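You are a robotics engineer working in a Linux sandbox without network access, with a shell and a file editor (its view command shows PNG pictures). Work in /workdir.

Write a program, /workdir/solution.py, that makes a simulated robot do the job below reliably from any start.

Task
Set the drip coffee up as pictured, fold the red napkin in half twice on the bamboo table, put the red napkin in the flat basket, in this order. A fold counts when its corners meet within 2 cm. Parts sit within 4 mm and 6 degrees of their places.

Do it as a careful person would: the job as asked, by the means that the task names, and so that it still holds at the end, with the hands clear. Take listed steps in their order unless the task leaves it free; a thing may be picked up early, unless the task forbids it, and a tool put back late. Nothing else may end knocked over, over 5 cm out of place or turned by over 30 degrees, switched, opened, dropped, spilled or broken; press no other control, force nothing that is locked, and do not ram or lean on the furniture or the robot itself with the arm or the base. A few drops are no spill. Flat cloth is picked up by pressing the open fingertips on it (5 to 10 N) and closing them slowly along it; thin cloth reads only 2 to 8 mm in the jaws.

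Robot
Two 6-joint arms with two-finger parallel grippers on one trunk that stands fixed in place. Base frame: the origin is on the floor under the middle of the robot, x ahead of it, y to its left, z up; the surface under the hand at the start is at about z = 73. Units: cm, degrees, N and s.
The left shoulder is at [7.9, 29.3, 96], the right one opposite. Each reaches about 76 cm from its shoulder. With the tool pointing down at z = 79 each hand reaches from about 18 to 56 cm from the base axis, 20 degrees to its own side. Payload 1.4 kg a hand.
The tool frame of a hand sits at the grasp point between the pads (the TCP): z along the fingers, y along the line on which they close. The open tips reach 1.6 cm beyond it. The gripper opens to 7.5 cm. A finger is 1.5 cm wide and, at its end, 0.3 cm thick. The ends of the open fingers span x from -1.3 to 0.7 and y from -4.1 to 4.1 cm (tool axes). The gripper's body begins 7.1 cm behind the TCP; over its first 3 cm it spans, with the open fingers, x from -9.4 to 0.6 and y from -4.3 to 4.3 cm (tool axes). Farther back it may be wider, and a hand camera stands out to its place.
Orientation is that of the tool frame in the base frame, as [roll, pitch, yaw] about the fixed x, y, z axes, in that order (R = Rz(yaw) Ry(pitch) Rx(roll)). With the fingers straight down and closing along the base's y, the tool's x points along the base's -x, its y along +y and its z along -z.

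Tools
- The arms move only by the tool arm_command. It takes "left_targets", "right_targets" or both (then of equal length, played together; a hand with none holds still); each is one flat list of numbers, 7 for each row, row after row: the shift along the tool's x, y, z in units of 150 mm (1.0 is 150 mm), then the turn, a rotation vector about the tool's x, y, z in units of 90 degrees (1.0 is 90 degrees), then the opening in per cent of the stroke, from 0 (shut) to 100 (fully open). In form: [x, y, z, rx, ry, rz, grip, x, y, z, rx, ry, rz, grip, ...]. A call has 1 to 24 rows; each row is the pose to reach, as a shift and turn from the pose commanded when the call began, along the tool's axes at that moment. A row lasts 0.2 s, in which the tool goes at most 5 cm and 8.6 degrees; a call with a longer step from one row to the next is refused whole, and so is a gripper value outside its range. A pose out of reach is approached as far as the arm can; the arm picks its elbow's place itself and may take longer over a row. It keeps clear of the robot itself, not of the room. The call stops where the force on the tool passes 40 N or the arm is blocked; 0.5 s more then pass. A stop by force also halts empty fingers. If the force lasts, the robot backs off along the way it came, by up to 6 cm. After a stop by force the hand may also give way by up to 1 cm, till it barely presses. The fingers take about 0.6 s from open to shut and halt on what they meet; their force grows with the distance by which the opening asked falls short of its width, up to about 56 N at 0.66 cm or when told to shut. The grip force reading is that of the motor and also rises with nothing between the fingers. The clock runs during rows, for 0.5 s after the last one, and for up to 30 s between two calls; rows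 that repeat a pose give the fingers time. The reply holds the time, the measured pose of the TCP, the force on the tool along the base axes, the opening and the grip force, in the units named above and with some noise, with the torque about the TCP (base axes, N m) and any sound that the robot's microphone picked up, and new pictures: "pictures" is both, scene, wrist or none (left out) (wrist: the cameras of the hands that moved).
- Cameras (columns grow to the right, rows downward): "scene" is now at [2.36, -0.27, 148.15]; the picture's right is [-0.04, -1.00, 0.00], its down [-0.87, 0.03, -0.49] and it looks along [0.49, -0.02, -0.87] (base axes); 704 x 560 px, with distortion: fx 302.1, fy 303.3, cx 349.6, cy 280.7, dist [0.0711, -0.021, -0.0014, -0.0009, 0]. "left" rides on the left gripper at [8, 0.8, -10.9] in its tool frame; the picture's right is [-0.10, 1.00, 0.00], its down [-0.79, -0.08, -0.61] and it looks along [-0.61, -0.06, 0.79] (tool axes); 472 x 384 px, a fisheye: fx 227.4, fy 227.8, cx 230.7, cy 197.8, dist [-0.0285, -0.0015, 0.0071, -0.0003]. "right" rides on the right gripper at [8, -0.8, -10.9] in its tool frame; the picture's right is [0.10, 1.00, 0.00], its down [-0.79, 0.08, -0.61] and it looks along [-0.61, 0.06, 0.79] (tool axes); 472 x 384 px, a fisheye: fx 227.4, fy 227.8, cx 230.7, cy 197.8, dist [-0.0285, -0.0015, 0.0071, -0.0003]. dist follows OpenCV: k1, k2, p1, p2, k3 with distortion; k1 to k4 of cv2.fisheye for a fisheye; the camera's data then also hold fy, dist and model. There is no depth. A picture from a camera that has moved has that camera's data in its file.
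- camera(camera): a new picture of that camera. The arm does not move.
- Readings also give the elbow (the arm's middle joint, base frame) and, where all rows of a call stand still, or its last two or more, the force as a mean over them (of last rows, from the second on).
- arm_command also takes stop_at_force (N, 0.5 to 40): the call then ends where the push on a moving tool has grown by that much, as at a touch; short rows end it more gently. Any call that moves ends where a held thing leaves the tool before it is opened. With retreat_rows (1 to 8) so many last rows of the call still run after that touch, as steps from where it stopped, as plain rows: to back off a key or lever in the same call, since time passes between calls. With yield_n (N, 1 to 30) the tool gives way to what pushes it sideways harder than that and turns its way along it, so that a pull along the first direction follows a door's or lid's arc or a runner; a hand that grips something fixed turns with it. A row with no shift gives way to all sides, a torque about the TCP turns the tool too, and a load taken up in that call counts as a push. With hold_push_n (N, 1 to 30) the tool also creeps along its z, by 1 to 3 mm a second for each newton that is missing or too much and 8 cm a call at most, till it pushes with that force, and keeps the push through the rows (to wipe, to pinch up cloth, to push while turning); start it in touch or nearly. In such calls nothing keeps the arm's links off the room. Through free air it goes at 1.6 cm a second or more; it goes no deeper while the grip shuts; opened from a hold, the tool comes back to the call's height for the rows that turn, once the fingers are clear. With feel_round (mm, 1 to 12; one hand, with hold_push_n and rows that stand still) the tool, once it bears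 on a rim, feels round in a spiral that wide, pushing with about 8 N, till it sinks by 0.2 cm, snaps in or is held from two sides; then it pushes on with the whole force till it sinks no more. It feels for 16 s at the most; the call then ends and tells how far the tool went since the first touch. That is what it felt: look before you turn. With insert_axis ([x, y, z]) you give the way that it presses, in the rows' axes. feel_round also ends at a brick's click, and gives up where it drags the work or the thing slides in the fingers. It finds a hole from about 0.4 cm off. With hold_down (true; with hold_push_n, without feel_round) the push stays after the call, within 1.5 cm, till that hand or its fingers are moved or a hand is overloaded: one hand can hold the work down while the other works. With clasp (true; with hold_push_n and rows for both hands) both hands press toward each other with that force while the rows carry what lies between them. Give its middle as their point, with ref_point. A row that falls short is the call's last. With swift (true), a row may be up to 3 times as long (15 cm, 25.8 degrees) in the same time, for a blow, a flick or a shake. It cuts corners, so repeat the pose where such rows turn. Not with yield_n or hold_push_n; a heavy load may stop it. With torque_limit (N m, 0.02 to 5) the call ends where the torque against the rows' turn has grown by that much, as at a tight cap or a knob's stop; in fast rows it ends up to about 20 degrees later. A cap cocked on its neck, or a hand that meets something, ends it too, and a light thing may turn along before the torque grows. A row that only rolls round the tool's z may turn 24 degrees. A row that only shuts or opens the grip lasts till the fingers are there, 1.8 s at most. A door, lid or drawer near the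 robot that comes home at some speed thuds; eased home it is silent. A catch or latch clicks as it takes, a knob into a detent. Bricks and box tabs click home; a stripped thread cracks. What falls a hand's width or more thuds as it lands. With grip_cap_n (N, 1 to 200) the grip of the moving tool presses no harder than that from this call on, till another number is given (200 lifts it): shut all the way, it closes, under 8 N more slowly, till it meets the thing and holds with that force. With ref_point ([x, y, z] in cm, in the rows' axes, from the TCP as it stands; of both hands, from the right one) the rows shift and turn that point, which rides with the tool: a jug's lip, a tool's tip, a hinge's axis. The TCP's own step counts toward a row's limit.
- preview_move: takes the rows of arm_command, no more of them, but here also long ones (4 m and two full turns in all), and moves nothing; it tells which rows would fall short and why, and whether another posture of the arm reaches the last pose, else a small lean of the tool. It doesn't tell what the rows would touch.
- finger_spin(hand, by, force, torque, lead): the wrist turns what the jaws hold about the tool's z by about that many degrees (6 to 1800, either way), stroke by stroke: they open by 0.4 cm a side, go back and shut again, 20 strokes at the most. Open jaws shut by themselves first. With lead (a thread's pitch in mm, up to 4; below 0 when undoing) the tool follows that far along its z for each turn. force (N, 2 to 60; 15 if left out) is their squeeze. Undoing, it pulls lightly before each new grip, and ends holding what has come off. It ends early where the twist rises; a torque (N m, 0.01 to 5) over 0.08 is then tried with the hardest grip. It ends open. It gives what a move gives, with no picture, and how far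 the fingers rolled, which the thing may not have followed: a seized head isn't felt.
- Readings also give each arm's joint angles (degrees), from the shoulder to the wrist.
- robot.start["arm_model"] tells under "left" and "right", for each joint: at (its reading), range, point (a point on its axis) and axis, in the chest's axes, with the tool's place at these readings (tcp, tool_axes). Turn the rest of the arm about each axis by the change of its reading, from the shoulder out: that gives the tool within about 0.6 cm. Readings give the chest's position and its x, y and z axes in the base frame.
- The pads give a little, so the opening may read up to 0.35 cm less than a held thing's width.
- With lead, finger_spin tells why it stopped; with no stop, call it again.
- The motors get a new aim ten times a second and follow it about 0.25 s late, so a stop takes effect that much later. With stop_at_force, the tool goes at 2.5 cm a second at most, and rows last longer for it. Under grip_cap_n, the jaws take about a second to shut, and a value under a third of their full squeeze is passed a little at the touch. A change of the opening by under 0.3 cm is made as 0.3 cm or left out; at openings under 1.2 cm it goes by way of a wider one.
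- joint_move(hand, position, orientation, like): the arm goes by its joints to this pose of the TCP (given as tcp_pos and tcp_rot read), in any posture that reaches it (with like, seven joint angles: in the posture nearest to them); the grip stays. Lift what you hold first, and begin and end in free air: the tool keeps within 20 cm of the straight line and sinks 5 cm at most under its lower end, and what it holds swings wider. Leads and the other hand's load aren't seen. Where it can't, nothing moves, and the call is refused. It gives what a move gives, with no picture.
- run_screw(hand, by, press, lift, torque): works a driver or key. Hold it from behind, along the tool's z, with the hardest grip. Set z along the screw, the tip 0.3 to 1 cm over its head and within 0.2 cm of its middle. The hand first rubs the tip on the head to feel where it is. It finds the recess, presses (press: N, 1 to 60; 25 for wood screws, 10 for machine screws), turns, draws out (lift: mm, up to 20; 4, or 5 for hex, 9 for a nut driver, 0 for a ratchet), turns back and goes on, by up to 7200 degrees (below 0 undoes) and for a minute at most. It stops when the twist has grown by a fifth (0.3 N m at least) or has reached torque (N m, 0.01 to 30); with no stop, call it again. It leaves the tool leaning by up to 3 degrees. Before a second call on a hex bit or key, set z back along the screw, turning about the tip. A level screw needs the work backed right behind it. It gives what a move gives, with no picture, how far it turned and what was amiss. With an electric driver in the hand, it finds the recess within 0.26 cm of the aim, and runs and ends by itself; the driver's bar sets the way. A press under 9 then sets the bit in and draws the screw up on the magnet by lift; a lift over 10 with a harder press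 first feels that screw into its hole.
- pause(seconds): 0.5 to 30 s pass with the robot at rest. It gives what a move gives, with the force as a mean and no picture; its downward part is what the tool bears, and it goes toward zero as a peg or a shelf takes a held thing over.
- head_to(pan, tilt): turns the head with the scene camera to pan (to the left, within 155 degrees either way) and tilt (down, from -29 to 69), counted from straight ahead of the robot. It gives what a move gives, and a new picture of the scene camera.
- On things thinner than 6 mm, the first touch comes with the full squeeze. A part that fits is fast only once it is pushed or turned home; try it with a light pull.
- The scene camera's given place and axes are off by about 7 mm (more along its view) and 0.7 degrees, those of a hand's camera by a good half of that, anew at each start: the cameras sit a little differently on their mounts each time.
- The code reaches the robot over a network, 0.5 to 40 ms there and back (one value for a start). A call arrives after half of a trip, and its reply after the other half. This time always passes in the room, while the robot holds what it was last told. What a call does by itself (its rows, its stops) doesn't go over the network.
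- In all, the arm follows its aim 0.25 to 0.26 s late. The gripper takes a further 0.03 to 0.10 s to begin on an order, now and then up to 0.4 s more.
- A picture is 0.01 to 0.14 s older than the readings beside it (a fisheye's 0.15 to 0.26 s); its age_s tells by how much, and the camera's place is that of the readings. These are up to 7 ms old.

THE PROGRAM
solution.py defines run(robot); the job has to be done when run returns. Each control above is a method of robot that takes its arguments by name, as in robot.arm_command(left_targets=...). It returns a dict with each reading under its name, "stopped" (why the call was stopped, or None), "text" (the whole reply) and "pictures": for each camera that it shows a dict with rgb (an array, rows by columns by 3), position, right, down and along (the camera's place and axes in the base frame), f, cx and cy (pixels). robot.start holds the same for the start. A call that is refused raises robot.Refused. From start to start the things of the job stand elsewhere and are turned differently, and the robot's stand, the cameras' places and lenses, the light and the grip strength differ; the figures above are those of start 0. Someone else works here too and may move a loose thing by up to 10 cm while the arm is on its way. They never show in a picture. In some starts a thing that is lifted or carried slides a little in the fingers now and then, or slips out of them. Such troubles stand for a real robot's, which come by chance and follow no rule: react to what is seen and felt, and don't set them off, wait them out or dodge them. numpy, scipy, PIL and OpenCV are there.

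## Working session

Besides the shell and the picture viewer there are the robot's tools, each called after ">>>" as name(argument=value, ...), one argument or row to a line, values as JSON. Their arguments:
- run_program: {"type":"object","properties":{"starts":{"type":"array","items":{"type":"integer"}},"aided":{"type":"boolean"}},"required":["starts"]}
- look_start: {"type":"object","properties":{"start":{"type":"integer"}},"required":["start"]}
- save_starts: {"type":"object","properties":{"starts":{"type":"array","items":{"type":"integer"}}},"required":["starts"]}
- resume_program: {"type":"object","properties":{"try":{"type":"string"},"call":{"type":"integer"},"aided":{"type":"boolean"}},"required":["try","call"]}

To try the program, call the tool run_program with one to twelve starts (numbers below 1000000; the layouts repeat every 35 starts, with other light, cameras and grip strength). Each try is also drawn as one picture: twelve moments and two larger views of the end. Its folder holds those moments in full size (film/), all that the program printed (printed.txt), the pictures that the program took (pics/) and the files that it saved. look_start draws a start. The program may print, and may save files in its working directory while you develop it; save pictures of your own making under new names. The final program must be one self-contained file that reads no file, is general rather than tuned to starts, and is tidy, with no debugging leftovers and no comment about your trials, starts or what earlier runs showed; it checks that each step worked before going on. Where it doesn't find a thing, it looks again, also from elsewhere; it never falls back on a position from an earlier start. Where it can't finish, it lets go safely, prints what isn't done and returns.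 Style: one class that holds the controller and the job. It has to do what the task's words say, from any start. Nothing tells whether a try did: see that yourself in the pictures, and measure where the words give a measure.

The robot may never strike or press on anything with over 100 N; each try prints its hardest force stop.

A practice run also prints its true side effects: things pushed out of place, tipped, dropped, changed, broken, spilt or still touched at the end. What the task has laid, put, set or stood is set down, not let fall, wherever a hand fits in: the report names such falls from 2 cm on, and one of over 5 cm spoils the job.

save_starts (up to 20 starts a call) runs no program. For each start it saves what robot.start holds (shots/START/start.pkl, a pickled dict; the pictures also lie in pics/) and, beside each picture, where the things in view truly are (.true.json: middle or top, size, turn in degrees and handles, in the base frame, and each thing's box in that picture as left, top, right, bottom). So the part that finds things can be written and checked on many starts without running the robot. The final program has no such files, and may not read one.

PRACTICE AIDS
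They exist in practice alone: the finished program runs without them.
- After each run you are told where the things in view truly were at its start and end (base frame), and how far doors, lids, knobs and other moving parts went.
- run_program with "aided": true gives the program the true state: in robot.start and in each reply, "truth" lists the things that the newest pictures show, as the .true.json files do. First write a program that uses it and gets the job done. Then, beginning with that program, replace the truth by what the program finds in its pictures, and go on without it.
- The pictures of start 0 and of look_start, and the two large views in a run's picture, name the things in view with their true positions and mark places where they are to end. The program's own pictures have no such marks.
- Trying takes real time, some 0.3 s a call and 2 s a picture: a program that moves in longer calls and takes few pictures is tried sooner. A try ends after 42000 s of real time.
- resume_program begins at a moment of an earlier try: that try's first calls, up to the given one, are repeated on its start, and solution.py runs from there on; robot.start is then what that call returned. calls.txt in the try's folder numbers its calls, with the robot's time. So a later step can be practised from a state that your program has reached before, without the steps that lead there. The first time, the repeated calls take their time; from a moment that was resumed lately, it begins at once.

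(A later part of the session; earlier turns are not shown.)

View /workdir/tmp/a.png

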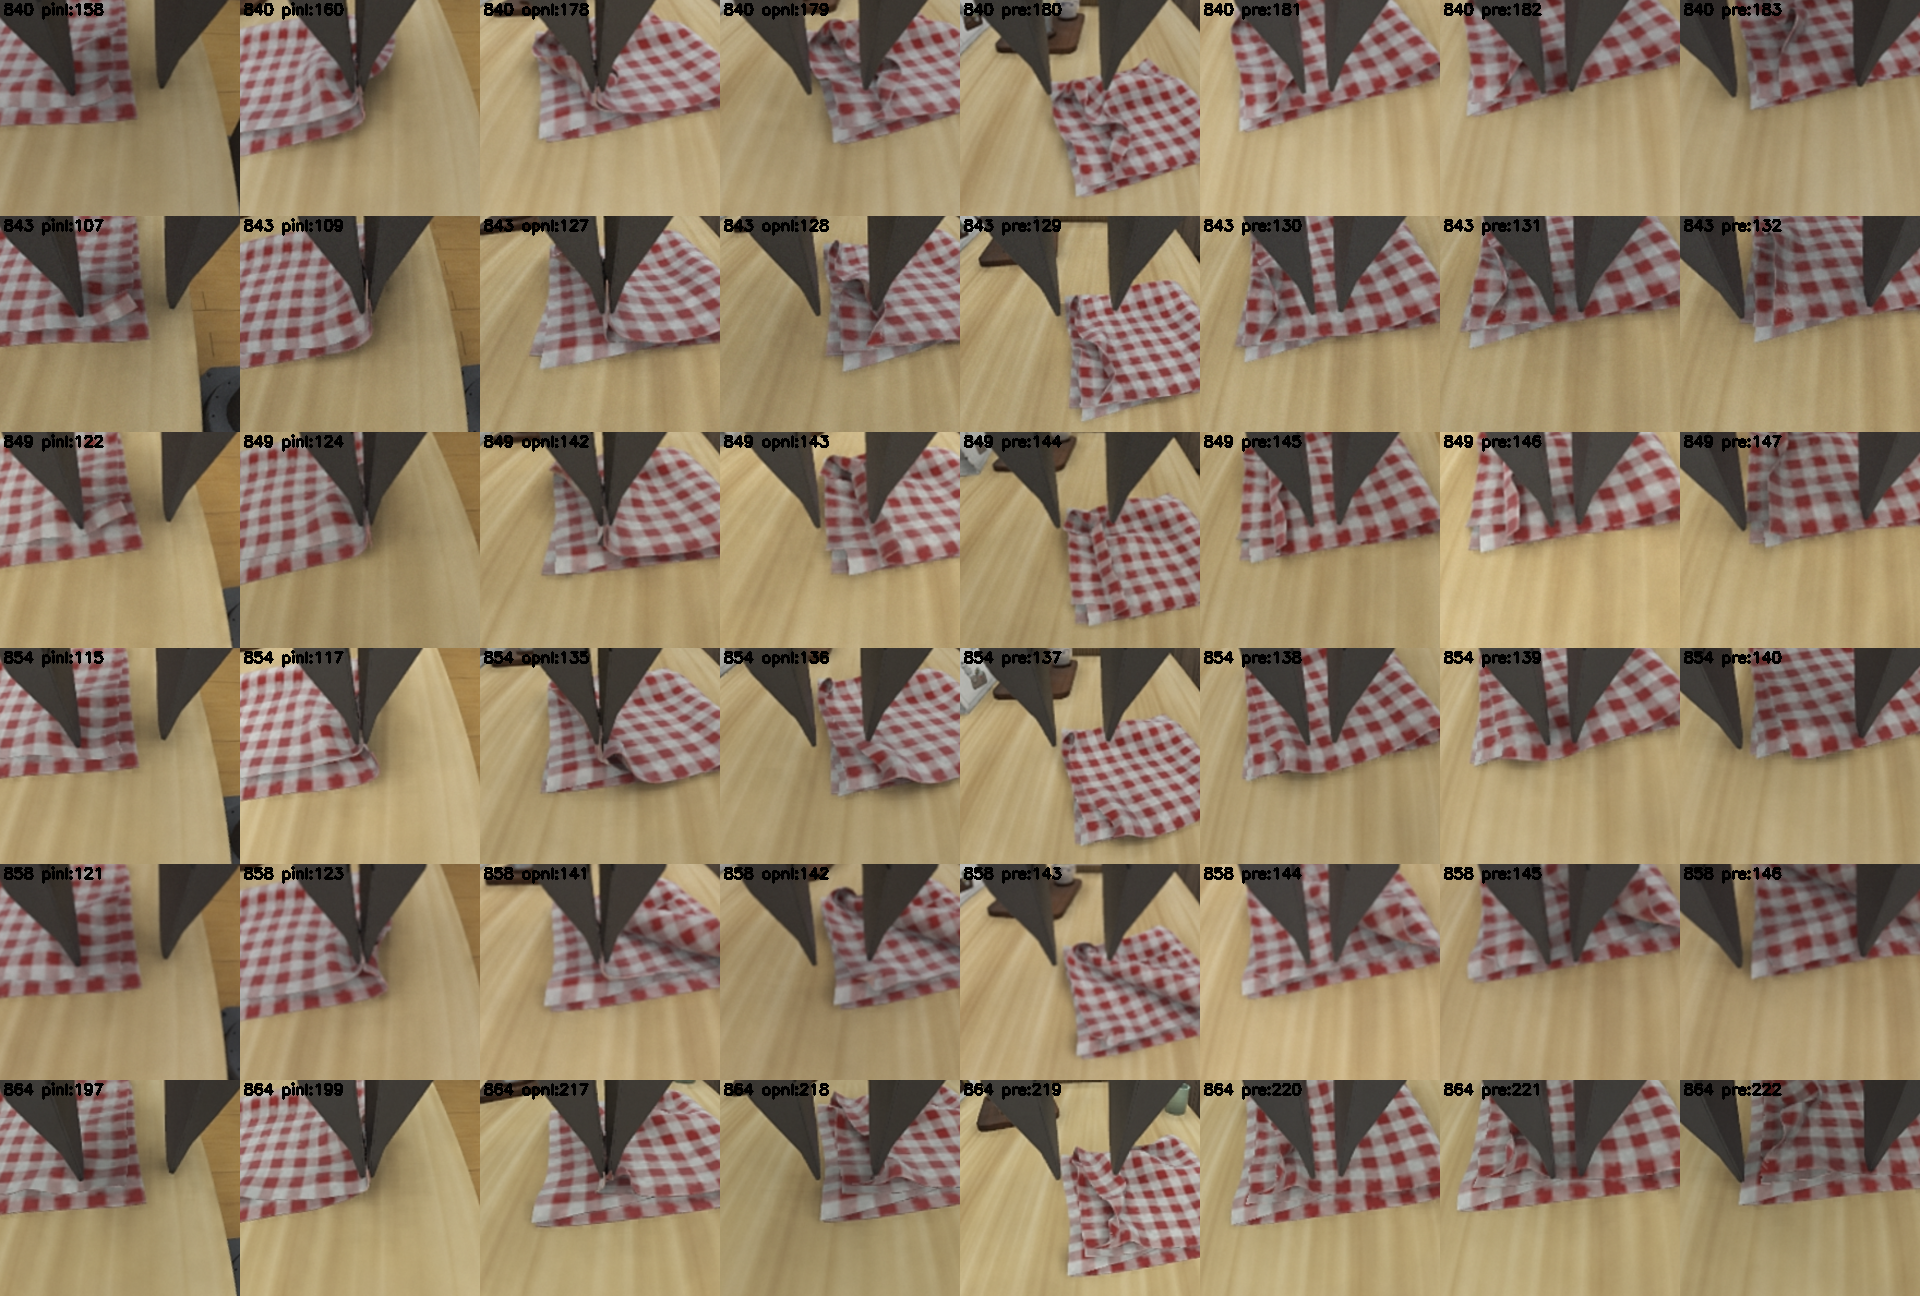

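```bash
cd /workdir; wc -l src/*.py; cat tmp/x2.py; cat tmp/vars.py; cat src/70_napkin.py
```

```text
  159 src/10_geom.py
   80 src/20_shapes.py
  233 src/30_vision.py
   88 src/35_search.py
  213 src/40_plan.py
   81 src/45_cloth.py
  349 src/50_class.py
  165 src/60_coffee.py
  397 src/70_napkin.py
   58 src/80_run.py
 1823 total

import os
K=os.getcwd().split('start')[-1]
V=dict(aside=17,levels=8,slack=.25,force=8,force2=6,share=.2,follow=.4,margin=3.7,room1=3,near1=27,gap1=5,deep1=3.5,up1=24,way1=((8,6.5),(3,3.2)),hold1=(3.6,3.1),inset1=(1.4,1.2),bias1=(-.4,.9),low1=2,thick=.15,open1=3,fore1=.9,cone=0,turn1=35,wider=1.6,drift=.7,wide2=13.5,up2=13,up3=22,wait2=1.3,lean2=44,out2=0,deep2=3.3,inset2=(2.4,1.2),far=47,over2=-.4,low2=1.6,way2=((-7,6.5),(-3,2.6)),open2=3,fore2=3.2,behind=6.9,past=.5,gap4=1.3,lift4=.2,follow4=.55,inset4=1.0,lean4=4,deep3=2.1,high3=5,fore3=4,low3=1.8,open3=4,pat=1,lean5=3,gap5=7,stages=2,force5=6,speed5=1.3,lane=10.5,yaw5=-115,hang=0,high4=4,high5=6.5,speed3=1.2,end3=8,coffee=1,cap=860)
V.update(VARS.get(int(K.split('_')[0]),{}))
def tc(s): return np.array(s.truth['red napkin']['own_corners'])
_obs=Dbg.observe
def obs(s,c,p):
    r=_obs(s,c,p)
    if 'red napkin' in s.truth and 'tea' in s.placed:
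        C=tc(s);s.P('    NAP',s.nobs-1,c[0],*(C-[0,0,73]),s.truth['red napkin'].get('lies_open'))
    return r
Dbg.observe=obs
def spot(s,hand,frame,side,within):
    f=Job.spot_corner(s,hand,frame,side,within);s.P('    hem',hand[0],within,'from',frame[:2,3],'by',f);return f
Dbg.spot_corner=spot
def pressed(s,frames,held,deep,force):
    Job.pressed(s,frames,held,deep,force)
    for h,f in frames.items():
        t=invert(f)@s.tool(h);s.P('@ pressed',h[0],'obs',s.nobs-1,'miss',held[h]-deep[h],'z %.2f'%carry(t,TIPS)[2],'roll %.1f'%(np.degrees(t[2,1])*np.sign(t[0,1])),s.tilts.get(h))
Dbg.pressed=pressed
Dbg.levelled=lambda s,w,r:s.P('@ level',*['%s %.2f F%.0f>%.1f'%(h[0],s.lever(h,w[h])/s.gap[h]*2,s.reading[h+'_force'][2],r[h]) for h in r])
_att=Job.attempt
def att(s,step,*a):
    if step.__name__=='begin': s.P(VARS.get(int(K.split('_')[0])))
    if not V['coffee'] and step.__name__ in('place','make_room'):
        if a: s.placed.append(a[0]);s.put(a[0],seat(a[0],s.poses()),[0]*6)
        return True
    if step.__name__=='stow' and V.get('once',1):
        try: step();return True
        except RuntimeError as e: s.P('>>',e);s.release();s.survey();return False
    r=_att(s,step,*a)
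    if not r: s.P('FAILED',step.__name__,*a)
    if a==('tea',): s.P('COFFEE DONE at call',s.n);pickle.dump(s.state(),open('coffee.pkl','wb'))
    if not r and step.__name__ in('place','make_room'):
        with contextlib.suppress(RuntimeError): s.release()
        if a: s.placed.append(a[0]);s.missed.discard(a[0])
        return True
    return r
Dbg.attempt=att
_note=Dbg.note
def note(s,r):
    _note(s,r)
    if r['clock']>(V['cap'] if V['coffee'] else 330): raise KeyboardInterrupt('cap')
Dbg.note=note
if not V['coffee']:
    def see(s,c,name): return None if name in s.placed else _see(s,c,name)
    _see=Dbg.see;Dbg.see=see

Y=dict(cone=1.7,hold1=(3.6,2.5),bias1=(-.4,1.5));H=dict(hang=1)
VARS={840:{},849:{},858:{},853:H,864:H,869:H,846:Y,854:Y,861:Y,843:Y|H,852:Y|H,874:Y|H}

    # ------------------------------------------------------------ the napkin

    def find_napkin(self):
        """Looks the table over and finds the napkin; returns its length along its yaw and its width."""
        self.survey()
        picture, eye = self.pictures['scene'], self.eye('scene')
        spots = cloth_spots(picture, eye)
        if len(spots) * PITCH ** 2 < 100:
            raise RuntimeError('not found: napkin')
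        self.corners, frame = cloth_corners(spots, self.yaw)
        self.cloth, self.yaw = spots[::7], heading(frame[:2, 0])
        self.edge = self.edge or table_edge(picture, eye, frame[1, 3])
        return np.ptp(carry(invert(frame), spots)[:, :2], axis=0)

    def fit_open_napkin(self):
        for quarter in range(4):
            yaw = heading(self.corners[2:].sum(0) - self.corners[:2].sum(0)) + 90 * quarter
            self.put('napkin', flat_frame(self.cloth.mean(0), yaw), [0.5, 0.5, 0.02, 0.1, 0.1, 2])
            if self.see('scene', 'napkin'):
                self.corners = np.roll(carry(self.pose('napkin'), CORNERS), quarter, 0)
                return
        del self.anchor['napkin']

    def spot_corner(self, hand, frame, side, within):
        """The shift that puts a frame on a corner in a hand's last picture, or None. The cloth lies toward x and side."""
        picture, eye = self.pictures[hand], self.eye(hand)
        spots = carry(invert(frame), cloth_spots(picture, eye))[:, :2] * [1, side]
        spots = spots[(abs(spots - 1.5) < within + 2).all(1)]
        if len(spots) < 40:
            return None
        corner = spots[np.argmin(spots.sum(1))]
        for axis in (0, 1):
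            along = spots[abs(spots[:, 1 - axis] - corner[1 - axis] - 1.3) < 0.7]
            corner[axis] = np.quantile(along[:, axis], 0.02) if len(along) else corner[axis]
        found = frame @ shift(corner[0], side * corner[1])
        around = carry(invert(eye) @ found, [[x, side * y, 0] for x, y in itertools.product((-0.9, 0, 1), repeat=2)])
        if abs(corner).max() < within and sample(picture['clear'], project(picture, around)).min() > 0.9:
            return (found - frame)[:3, 3]
        return None

    def spot_edges(self, hand, frame, side, within):
        """Does the same by the edges that meet at the corner, which a finger may hide."""
        spots = carry(invert(frame), cloth_spots(self.pictures[hand], self.eye(hand)))[:, :2] * [1, side]
        spots = spots[(spots < 10).all(1)]
        corner = np.quantile(spots, 0.015, axis=0) if len(spots) * PITCH ** 2 > 35 else np.full(2, np.inf)
        return frame[:3, :2] @ (corner * [1, side]) if abs(corner).max() < within else None

    def track(self, frames, doubts, side, hem=True):
        """Corrects the hands' frames on their corners; a corner not yet seen moves with the other."""
        spot = self.spot_corner if hem else self.spot_edges
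        steps = {hand: spot(hand, frames[hand], side * SIDE[hand], doubt) for hand, doubt in doubts.items()}
        for (hand, step), other in zip(steps.items(), reversed(steps.values())):
            if step is not None:
                frames[hand], doubts[hand] = shift(*step) @ frames[hand], max(doubts[hand] / 2, 1.5)
            elif other is not None and doubts[hand] > 3:
                frames[hand] = shift(*other) @ frames[hand]
            else:
                doubts[hand] = min(1.5 * doubts[hand], 6)

    def lead(self, *aims, level=(), upright=10, onward=(0, 0, 0), **options):
        """Moves the hands' fingertips through spots, each hand tilted so that it has room there and a step onward."""
        ways = {hand: [] for hand in aims[0]}
        for aim in aims:
            tools, tilts = ease(aim, self.poses(), self.tilts, level, self.tools(), 0, upright, onward)
            self.tilts.update(tilts)
            for hand, way in ways.items():
                way.append(self.reading_for(hand, tools[hand]))
        if not self.glide(ways, **options):
            for hand in ways:
                self.settle(hand)
            self.glide({hand: way[-1:] for hand, way in ways.items()}, **options)
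            if self.reading['stopped'] or max(norm((tools[hand] - self.tool(hand))[:3, 3]) for hand in ways) > 3:
                raise RuntimeError('the arms did not get to where they were sent')
        return tools

    def press(self, ways, shares, force):
        """Presses open fingers down and rolls each hand until both bear, the one toward its way the more by a share."""
        rolls, steps = dict.fromkeys(ways, 0.0), dict.fromkeys(ways, 1.2)
        for tries in range(V['levels']):
            rows = {}
            for hand, roll in rolls.items():
                tips = shift(*carry(self.aim[hand], TIPS)) @ turn(2, heading(ways[hand]))
                rows[hand] = [(tips @ turn(1, roll) @ invert(tips) @ self.aim[hand], self.gap[hand])] * (5 if tries else 10)
            self.play(rows, hold_push_n=force)
            for hand, before in rolls.items():
                miss = shares[hand] - self.lever(hand, ways[hand]) / (self.gap[hand] / 2)
                steps[hand] *= 0.6 if miss * before < 0 else 1
                rolls[hand] = np.sign(miss) * steps[hand] * (abs(miss) > 0.5)
            self.levelled(ways, rolls)
            if not any(rolls.values()):
                break
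        for hand in (hand for hand, roll in rolls.items() if shares[hand] and not roll):
            self.learn(lambda x: self.on_table(hand, ways[hand], x), hand)

    def on_table(self, hand, way, x):
        """The misfit of a pressed hand whose finger toward way stands on the cloth, and the other on the table."""
        tool = self.tool(hand, x)
        roll = np.degrees(tool[2, 1]) * np.sign(tool[:3, 1] @ way)
        return np.array([(carry(tool, TIPS)[2] - TABLE - 0.05) / 0.25, (roll - 1.3) / 1.0])

    def lever(self, hand, way):
        """How far toward way from the middle of the fingertips the table bears on them."""
        push = np.array(self.reading[hand + '_force'])
        moment = 100 * np.array(self.reading[hand + '_moment']) - np.cross(self.tool(hand)[:3, :3] @ TIPS, push)
        return moment @ np.cross(way, [0, 0, 1]) / max(push[2], 3)

    def levelled(self, *args):
        pass

    def holds_cloth(self, hand):
        return self.gap[hand] == 0 and 0.07 < self.reading[hand + '_finger_gap'] < 2.0 and not self.load(hand)

    def pinch(self, frames, doubts, facings, spots, layers, upright=10, across=()):
        """Gathers cloth between the fingers and lifts it a little. Returns where in their frames the hands hold it.

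        Each hand has a frame on a corner, with x into the cloth, and a spot in it. There its inner finger stands, while
        the outer one sweeps up the hem from the table. The hands in across close across the corner, round their spots.
        """
        def way(hand):
            return (frames[hand] @ turn(2, -45 * SIDE[hand] * (hand in across)))[:3, 0]

        def aim(hand):
            return carry(frames[hand], [*spots[hand], 0]) - way(hand) * gaps[hand] / 2 * hem[hand], heading(way(hand)) + 90 * facings[hand]

        def over(hand, z):
            (spot, yaw), (swing, lean, _) = aim(hand), self.tilts[hand]
            back = z * np.tan(np.radians(lean)) + 0.012 * lean
            return tips_pose(spot + carry(turn(2, yaw + swing), [-back, 0, z]), yaw + swing, lean, -(1 + 0.8 * layers) * hem[hand] * facings[hand])

        def tilt(guesses):
            self.tilts.update(ease({hand: aim(hand) for hand in frames}, self.poses(), guesses, frames, self.tools(), max(gaps.values()), upright)[1])

        def closing(hand, start, share):
            pose, gap = gathering(self.aim[hand], way(hand), start, start * share, V['thick'] * (layers - 1) * hem[hand], V['follow'] * hem[hand])
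            drift = V['drift'] * (layers == 2) * (0.6 + 2.4 * np.tan(np.radians(self.tilts[hand][1]))) * (start - gap) / gaps[hand]
            return shift(*carry(turn(2, aim(hand)[1]), [-drift, 0, 0])) @ pose, gap

        height, hem = 0.5 * layers - 0.3, {hand: hand not in across for hand in frames}
        gaps = {hand: V['gap1'] if hem[hand] else min(2.83 * spots[hand][0] + V['wider'], 7.4) for hand in frames}
        tilt(None)
        for hand in frames:
            self.travel(hand, over(hand, 9), gap=gaps[hand], look=True)
        for z in (height + 4, height + 1):
            self.track(frames, doubts, 1, layers < 4)
            tilt(self.tilts)
            self.glide({hand: [self.reading_for(hand, over(hand, z))] for hand in frames}, speed=2.0, look=True)
        self.anchor.pop('napkin', None)
        self.track(frames, doubts, 1, layers < 4)
        if max(doubts.values()) >= 6:
            raise RuntimeError("the napkin's corner is not where it was")
        for hand, _ in itertools.product(frames, range(2)):
            if norm((over(hand, height + 0.7) - self.tool(hand))[:2, 3]) > 0.2:
                self.nudge(hand, over(hand, height + 0.7))
        held = {hand: spots[hand] + (carry(self.tool(hand), TIPS) - carry(over(hand, height + 0.7), TIPS)) @ frame[:3, :2]
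                for hand, frame in frames.items()}
        self.press({hand: way(hand) for hand in frames}, {hand: V['share'] * hem[hand] for hand in frames}, V['force'])
        self.pressed(frames, held, spots, V['force'])
        for _ in range(4):
            starts = {hand: self.reading[hand + '_finger_gap'] for hand in frames}
            shares = [*np.linspace(1, 0, int(max(starts.values()) / 0.35) + 2)[1:], 0, 0]
            if self.play({hand: [closing(hand, starts[hand], share) for share in shares] for hand in frames}, look=True, hold_push_n=V['force']):
                break
        self.rise(frames, 3, 0)
        if not all(map(self.holds_cloth, frames)):
            raise RuntimeError('the fingers did not catch the napkin')
        return held

    def pressed(self, frames, held, deep, force):
        self.play({hand: [(self.aim[hand], self.gap[hand])] for hand in frames}, look=True, hold_push_n=force)

    def near_corners(self):
        """A frame in the middle of the near side with x along the napkin, and like frames on that side's ends."""
        yaw = heading(self.corners[2:].sum(0) - self.corners[:2].sum(0))
        return flat_frame(self.corners[:2].mean(0), yaw), {hand: flat_frame(corner, yaw) for hand, corner in zip(SIDE, self.corners)}

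    def align(self, tools):
        for (hand, goal), _ in itertools.product(tools.items(), range(2)):
            if abs(goal - self.tool(hand))[:3, 3].max() > 0.25:
                self.nudge(hand, goal)

    def slacken(self, frames):
        """Shifts the hands' frames toward each other, by more than the taut cloth holds the hands back."""
        way = turn(2, heading(carry(self.tool('left'), TIPS) - carry(self.tool('right'), TIPS)))[:3, 0]
        pull = np.mean([side * way @ (self.read(hand) - self.aim[hand])[:3, 3] for hand, side in SIDE.items()])
        for hand, side in SIDE.items():
            frames[hand] = shift(*side * way * (pull + V['slack']) * (pull > 0.15)) @ frames[hand]

    def open_toward(self, moves, opening):
        """Opens the fingers while each hand makes a small move."""
        shares = [*np.linspace(0, 1, int(4 + max(map(norm, moves.values()))) + 1)[1:], 1]
        if not self.play({hand: [(shift(*move * share) @ self.aim[hand], opening * share) for share in shares] for hand, move in moves.items()}, look=True):
            self.play({hand: [(self.aim[hand], opening)] * 3 for hand in moves}, look=True)

    def rise(self, hands, height, gap=None):
        self.glide({hand: [shift(z=height) @ self.aim[hand]] for hand in hands}, gap=gap, speed=1.5, look=True)
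        for hand in hands:
            self.settle(hand)

    def touch(self, aims, onward, gap=0.0, roll=0.0):
        """Presses fingertips on the cloth at spots, the hands leaning as little as lets them move onward."""
        ends = {hand: (spot + onward, yaw) for hand, (spot, yaw) in aims.items()}
        self.tilts.update(ease(ends, self.poses(), None, aims, self.tools(), 3, V['lean4'])[1])
        for z in (6, 2.2):
            poses = {}
            for hand, (spot, yaw) in aims.items():
                swing, lean, _ = self.tilts[hand]
                poses[hand] = tips_pose(spot + carry(turn(2, yaw + swing), [-z * np.tan(np.radians(lean)), 0, z]), yaw + swing, lean, roll)
            self.glide({hand: [self.reading_for(hand, pose)] for hand, pose in poses.items()}, gap=gap, speed=2.0, look=z < 3)
        self.align(poses)
        self.play({hand: [(self.aim[hand], gap)] * 10 for hand in aims}, look=True, hold_push_n=V['force2'])

    def smooth(self, hand, corner, inset):
        """Strokes a creased hem flat toward a corner, a frame with x into the cloth.

        One finger holds the cloth down while the other, a little higher, opens over the hem.
        """
        way, start, lift = corner[:3, 0], V['gap4'], V['lift4']
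        spot = carry(corner, [V['behind'] - start / 2, inset, 0])
        self.touch({hand: (spot, heading(way) + 90)}, -3 * way, start, np.degrees(lift / (start + 0.3)))
        gaps = np.minimum(np.arange(start + 0.4, V['behind'] + V['past'] + 0.8, 0.4), V['behind'] + V['past'])
        self.play({hand: [gathering(self.aim[hand], way, start, gap, -lift, V['follow4']) for gap in gaps]}, look=True, hold_push_n=V['force2'])

    def slide(self, aims, way):
        """Presses shut fingers on the napkin and draws it over the table."""
        self.touch(aims, way)
        self.glide({hand: [shift(*way) @ self.aim[hand]] for hand in aims}, speed=0.8, hold_push_n=V['force2'])
        self.rise(aims, 8)
        self.corners += way

    def draw_back(self):
        """Slides the open napkin away from the table's edge and the trunk until there is room to pinch its near hem."""
        start, facings = self.near_corners()[0], {'left': -0.5, 'right': 0.5}
        way = start[:3, 0] * (max(self.edge + V['room1'], V['near1']) - self.corners[:2, 0].min())
        if way[0] > 1.5:
            self.anchor.pop('napkin', None)
            for hand, pose in ease(line_aims(start, 11, 12, 26, facings), self.poses())[0].items():
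                self.travel(hand, pose, gap=0)
            self.slide(line_aims(start, 13, 0, 22, facings), way)

    def first_fold(self):
        """Lifts the napkin by its near corners, lays its lower half down and the upper half back on it."""
        def turned(aims):
            return {hand: (spot, yaw - V['turn1'] * (hand in across)) for hand, (spot, yaw) in aims.items()}

        def aims(frame, x, z):
            return turned(line_aims(frame, x, z, width, facings))

        def over(x, z):
            return turned({hand: (carry(frame, [V['hold1'][hand == 'right'] + x, held[hand][1] + V['bias1'][hand == 'right'], z]), heading(site[:2, 0]) + 90) for hand, frame in ends.items()})

        self.fit_open_napkin()
        self.draw_back()
        facings, site = {'left': 1, 'right': 1}, strip_site(self.poses(), self.edge, self.corners[:, 1].max())
        start, frames = self.near_corners()
        lean, across = ease(line_aims(site, 4, 3, 27.5, facings), self.poses(), None, SIDE)[1]['left'][1], ['right'] * bool(V['cone'])
        spots = {hand: (V['cone'], V['cone']) if hand in across else (V['deep1'], SIDE[hand] * inset) for hand, inset in zip(SIDE, V['inset1'])}
        held = self.pinch(frames, dict.fromkeys(SIDE, 4), facings, spots, 1, np.clip(lean - 5, 10, V['up1']), across)
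        width, hang = norm(self.corners[0] - self.corners[1]) + held['left'][1] - held['right'][1] - V['cone'], SQUARE - 2.6
        self.lead(aims(start, 4, 6), aims(start, 7, 17), aims(start, 9, hang + 2), speed=2.0, look=True)
        self.lead(*(aims(blend(start @ shift(9), site @ shift(-2), share), 0, hang + 2) for share in (0.25, 0.5, 0.75, 1)), speed=2.0, look=True)
        self.lead(aims(site, 3.5, hang - 3), aims(site, 10, hang - 10), aims(site, 17, hang - 17), speed=1.5, look=True)
        ends = {hand: site @ shift(y=-SIDE[hand] * SQUARE / 2) for hand in SIDE}
        doubts = dict.fromkeys(SIDE, 6)
        for x, z in (*V['way1'], (0, V['low1'])):
            self.track(ends, doubts, 1)
            self.lead(over(x, z), level=SIDE if z < 5 else (), speed=1.5, look=True)
        self.slacken(ends)
        self.align(self.lead(over(0, V['low1']), level=SIDE, speed=1.0))
        self.open_toward({hand: -site[:3, 0] * V['fore1'] * (hand not in across) for hand in SIDE}, V['open1'])
        self.retire(SIDE, 6)
        self.yaw = heading(site[:2, 1])

    def second_fold(self):
        """Lifts the strip's near end over to its far end, and smooths the pinched hem down."""
        def over(x, z, hands=SIDE):
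            return {hand: (carry(ends[hand], [held[hand][0] - x, V['wide2'] * (hand == 'right') - held[hand][1] - V['out2'], z]),
                           heading(start[:2, 0]) + 90 * facings[hand]) for hand in hands}

        facings, held = {'left': -1, 'right': 1}, {}
        start, frames = self.near_corners()
        for hand, inset in zip(SIDE, V['inset2']):
            held |= self.pinch({hand: frames[hand]}, {hand: 5}, facings, {hand: (V['deep2'], SIDE[hand] * inset)}, 2, V['up2'])
            if hand == 'left':
                self.go(hand, tips_pose([*carry(self.tool(hand), TIPS)[:2], TABLE + V['wait2']], heading(start[:2, 0]) - 90, V['lean2']), speed=2.0)
        back = max(self.corners[2:, 0].mean() - max(V['far'], self.edge + 18), 0)
        ends = dict.fromkeys(SIDE, flat_frame(self.corners[3] - back * start[:3, 0], heading(start[:2, 0]) + 180))
        self.lead(over(-20.5, 6), over(-17.5, 10), over(-11, 11), speed=1.5, look=True)
        doubts, style = {'left': 7}, dict(level=['left'], upright=V['up3'], onward=start[:3, 0] * V['fore2'])
        for x, z in (*V['way2'], (V['over2'], V['low2'])):
            self.track(ends, doubts, -1)
            ends['right'] = ends['left']
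            self.lead(over(x, z), **style, speed=1.5, look=True)
        self.slacken(ends)
        for hand in ('right', 'left'):
            self.align(self.lead(over(V['over2'], V['low2'], [hand]), **style, speed=1.5, look=True))
            self.open_toward({hand: style['onward']}, V['open2'])
            self.retire([hand], 7, {hand} - {'left'})
        self.smooth('left', ends['left'], V['inset4'])
        self.retire(['left'], 8)

    def take_corners(self, hand):
        """Pinches across the folded napkin's open corner. Returns a frame under the fingers, with x away from the cloth."""
        side, frame = SIDE[hand], flat_frame(self.corners[3], self.yaw + 45 + 135 * SIDE[hand])
        self.pinch({hand: frame}, {hand: 5}, {hand: -side}, {hand: (V['deep3'], side * V['deep3'])}, 4, across=[hand])
        return flat_frame(carry(self.tool(hand), TIPS), self.yaw + 45)

    def square_up(self):
        """Gathers the four corners between the fingers, which centres them on each other, and lays them down again."""
        start = self.take_corners('left')
        self.lead(trail('left', start, 1.5, V['high3']), trail('left', start, V['fore3'], V['low3']), level=['left'], speed=1.5, look=True)
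        self.open_toward({'left': np.zeros(3)}, V['open3'])
        if V['pat']:
            self.rise(['left'], 6)
            self.touch(trail('left', start, V['fore3'], 0), np.zeros(3))
        self.retire(['left'], 7)

    def fold(self):
        """Folds the napkin until its outline is that of four layers."""
        for _ in range(3):
            length, width = self.find_napkin()
            if max(length, width) < 21:
                return self.square_up()
            if length < 26 or 21 < width < 26:
                break
            (self.first_fold if width > 21 else self.second_fold)()
        raise RuntimeError('the napkin does not lie fit for folding')

    def retire(self, hands, height, leaving=None):
        """Takes hands up off the cloth, and then those that are leaving toward their own sides."""
        self.rise(hands, height)
        aims = {}
        for hand in hands if leaving is None else leaving:
            spot, yaw = carry(self.tool(hand), TIPS), heading(-self.tool(hand)[:2, 0])
            aims[hand] = np.array([0.55 * spot[0] + 16, spot[1] - V['aside'] * SIDE[hand], TABLE + 17]), 0.6 * yaw
        if aims:
            self.lead(aims)

    def swivel(self, start, end):
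        """Slides and turns the folded napkin from one frame to another under the left hand's open fingertips."""
        def way(yaw, z=0.0):
            frames = (blend(start, end, share) for share in np.linspace(0, 1, 5))
            return [tips_pose(carry(frame, [0, 0, z]), heading(frame[:2, 0]) + yaw, V['lean5']) for frame in frames]

        poses, gap = self.poses(), V['gap5']
        yaw = min(range(-180, 180, 10), key=lambda yaw: sum(norm(strains('left', pose, gap, poses)) + 0.01 * abs(joints('left', pose)[5]) for pose in way(yaw)))
        self.travel('left', way(yaw, 7)[0], gap=gap, look=True)
        self.go('left', way(yaw, 2.5)[0], speed=2.0)
        for share in np.linspace(0, 1, V['stages'] + 1)[1:]:
            self.press({'left': self.tool('left')[:3, 1] * [1, 1, 0]}, {'left': 0}, V['force5'])
            before = blend(start, end, share - 1 / V['stages'])
            steps = (blend(start, end, share - rest / V['stages']) for rest in (0.5, 0))
            self.go('left', *(step @ invert(before) @ self.tool('left') for step in steps), speed=V['speed5'], look=True, hold_push_n=V['force5'])
        self.retire(['left'], 7)
        self.yaw += 0.8 * untwist(invert(start) @ end)[5]

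    def line_up(self):
        """Brings the folded napkin before the server, within the right hand's reach and with its open corner ahead."""
        x = self.edge + V['lane']
        for _ in range(3):
            start = flat_frame(self.cloth.mean(0), self.yaw)
            end = flat_frame([x, max(30 - np.sqrt(49 ** 2 - (x - 6) ** 2), -8)], self.yaw if V['hang'] else V['yaw5'])
            if norm((end - start)[:3, 3]) < 5 and abs(untwist(invert(start) @ end)[5]) < 20:
                return
            self.swivel(start, end)
            self.find_napkin()

    def draw_into_basket(self):
        """Draws the folded napkin by its corners over the table and along the basket's diagonal over the rim."""
        start, basket = self.take_corners('right'), self.pose('basket')
        end = flat_frame(basket[:3, 3], (heading(basket[:2, 0]) + 45) % 90 - 90)
        if V['hang']:
            self.lead(trail('right', start, -1, 7), trail('right', start, -5, 15), trail('right', start, -8, 22), upright=30, speed=1.5, look=True)
            self.lead(trail('right', flat_frame([self.edge + 9, end[1, 3] + 18], 0), 0, 23), trail('right', end, -8, 23), upright=30, speed=1.5, look=True)
            self.lead(trail('right', end, -7.5, 19), trail('right', end, 0, 11), upright=25, speed=1.0, look=True)
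        else:
            x = max(self.edge + V['lane'] - 1.5, 27)
            bend = flat_frame(carry(end, [(x - end[0, 3]) / end[0, 0], 0, 0]), -70)
            gate = flat_frame([x + 1, min(max(bend[1, 3] + 5, end[1, 3] + 16), start[1, 3] - 4)], -80)
            self.lead(trail('right', start, 2, V['high4']), trail('right', gate, 0, V['high4']), speed=V['speed3'], look=True)
            self.lead(trail('right', bend, 0, V['high5']), speed=V['speed3'], look=True)
        self.lead(trail('right', end, 4, V['high5']), trail('right', end, V['end3'] - 1, V['high5'] - 1.5), speed=V['speed3'], look=True)
        self.align(self.lead(trail('right', end, V['end3'], V['low3'] + 0.5), level=['right'], speed=1.0, look=True))
        self.open_toward({'right': np.zeros(3)}, V['open3'])
        self.rise(['right'], 8)
        self.yaw = heading(end[:2, 0]) - 45

    def share_in_basket(self):
        self.find_napkin()
        return np.mean(abs(carry(invert(self.pose('basket')), self.cloth)[:, :2]).max(1) < 11)

    def stow(self):
        if self.share_in_basket() < 0.1:
            self.line_up()
            self.draw_into_basket()
        if self.share_in_basket() < 0.9:
            raise RuntimeError('the napkin does not lie in the basket')
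```

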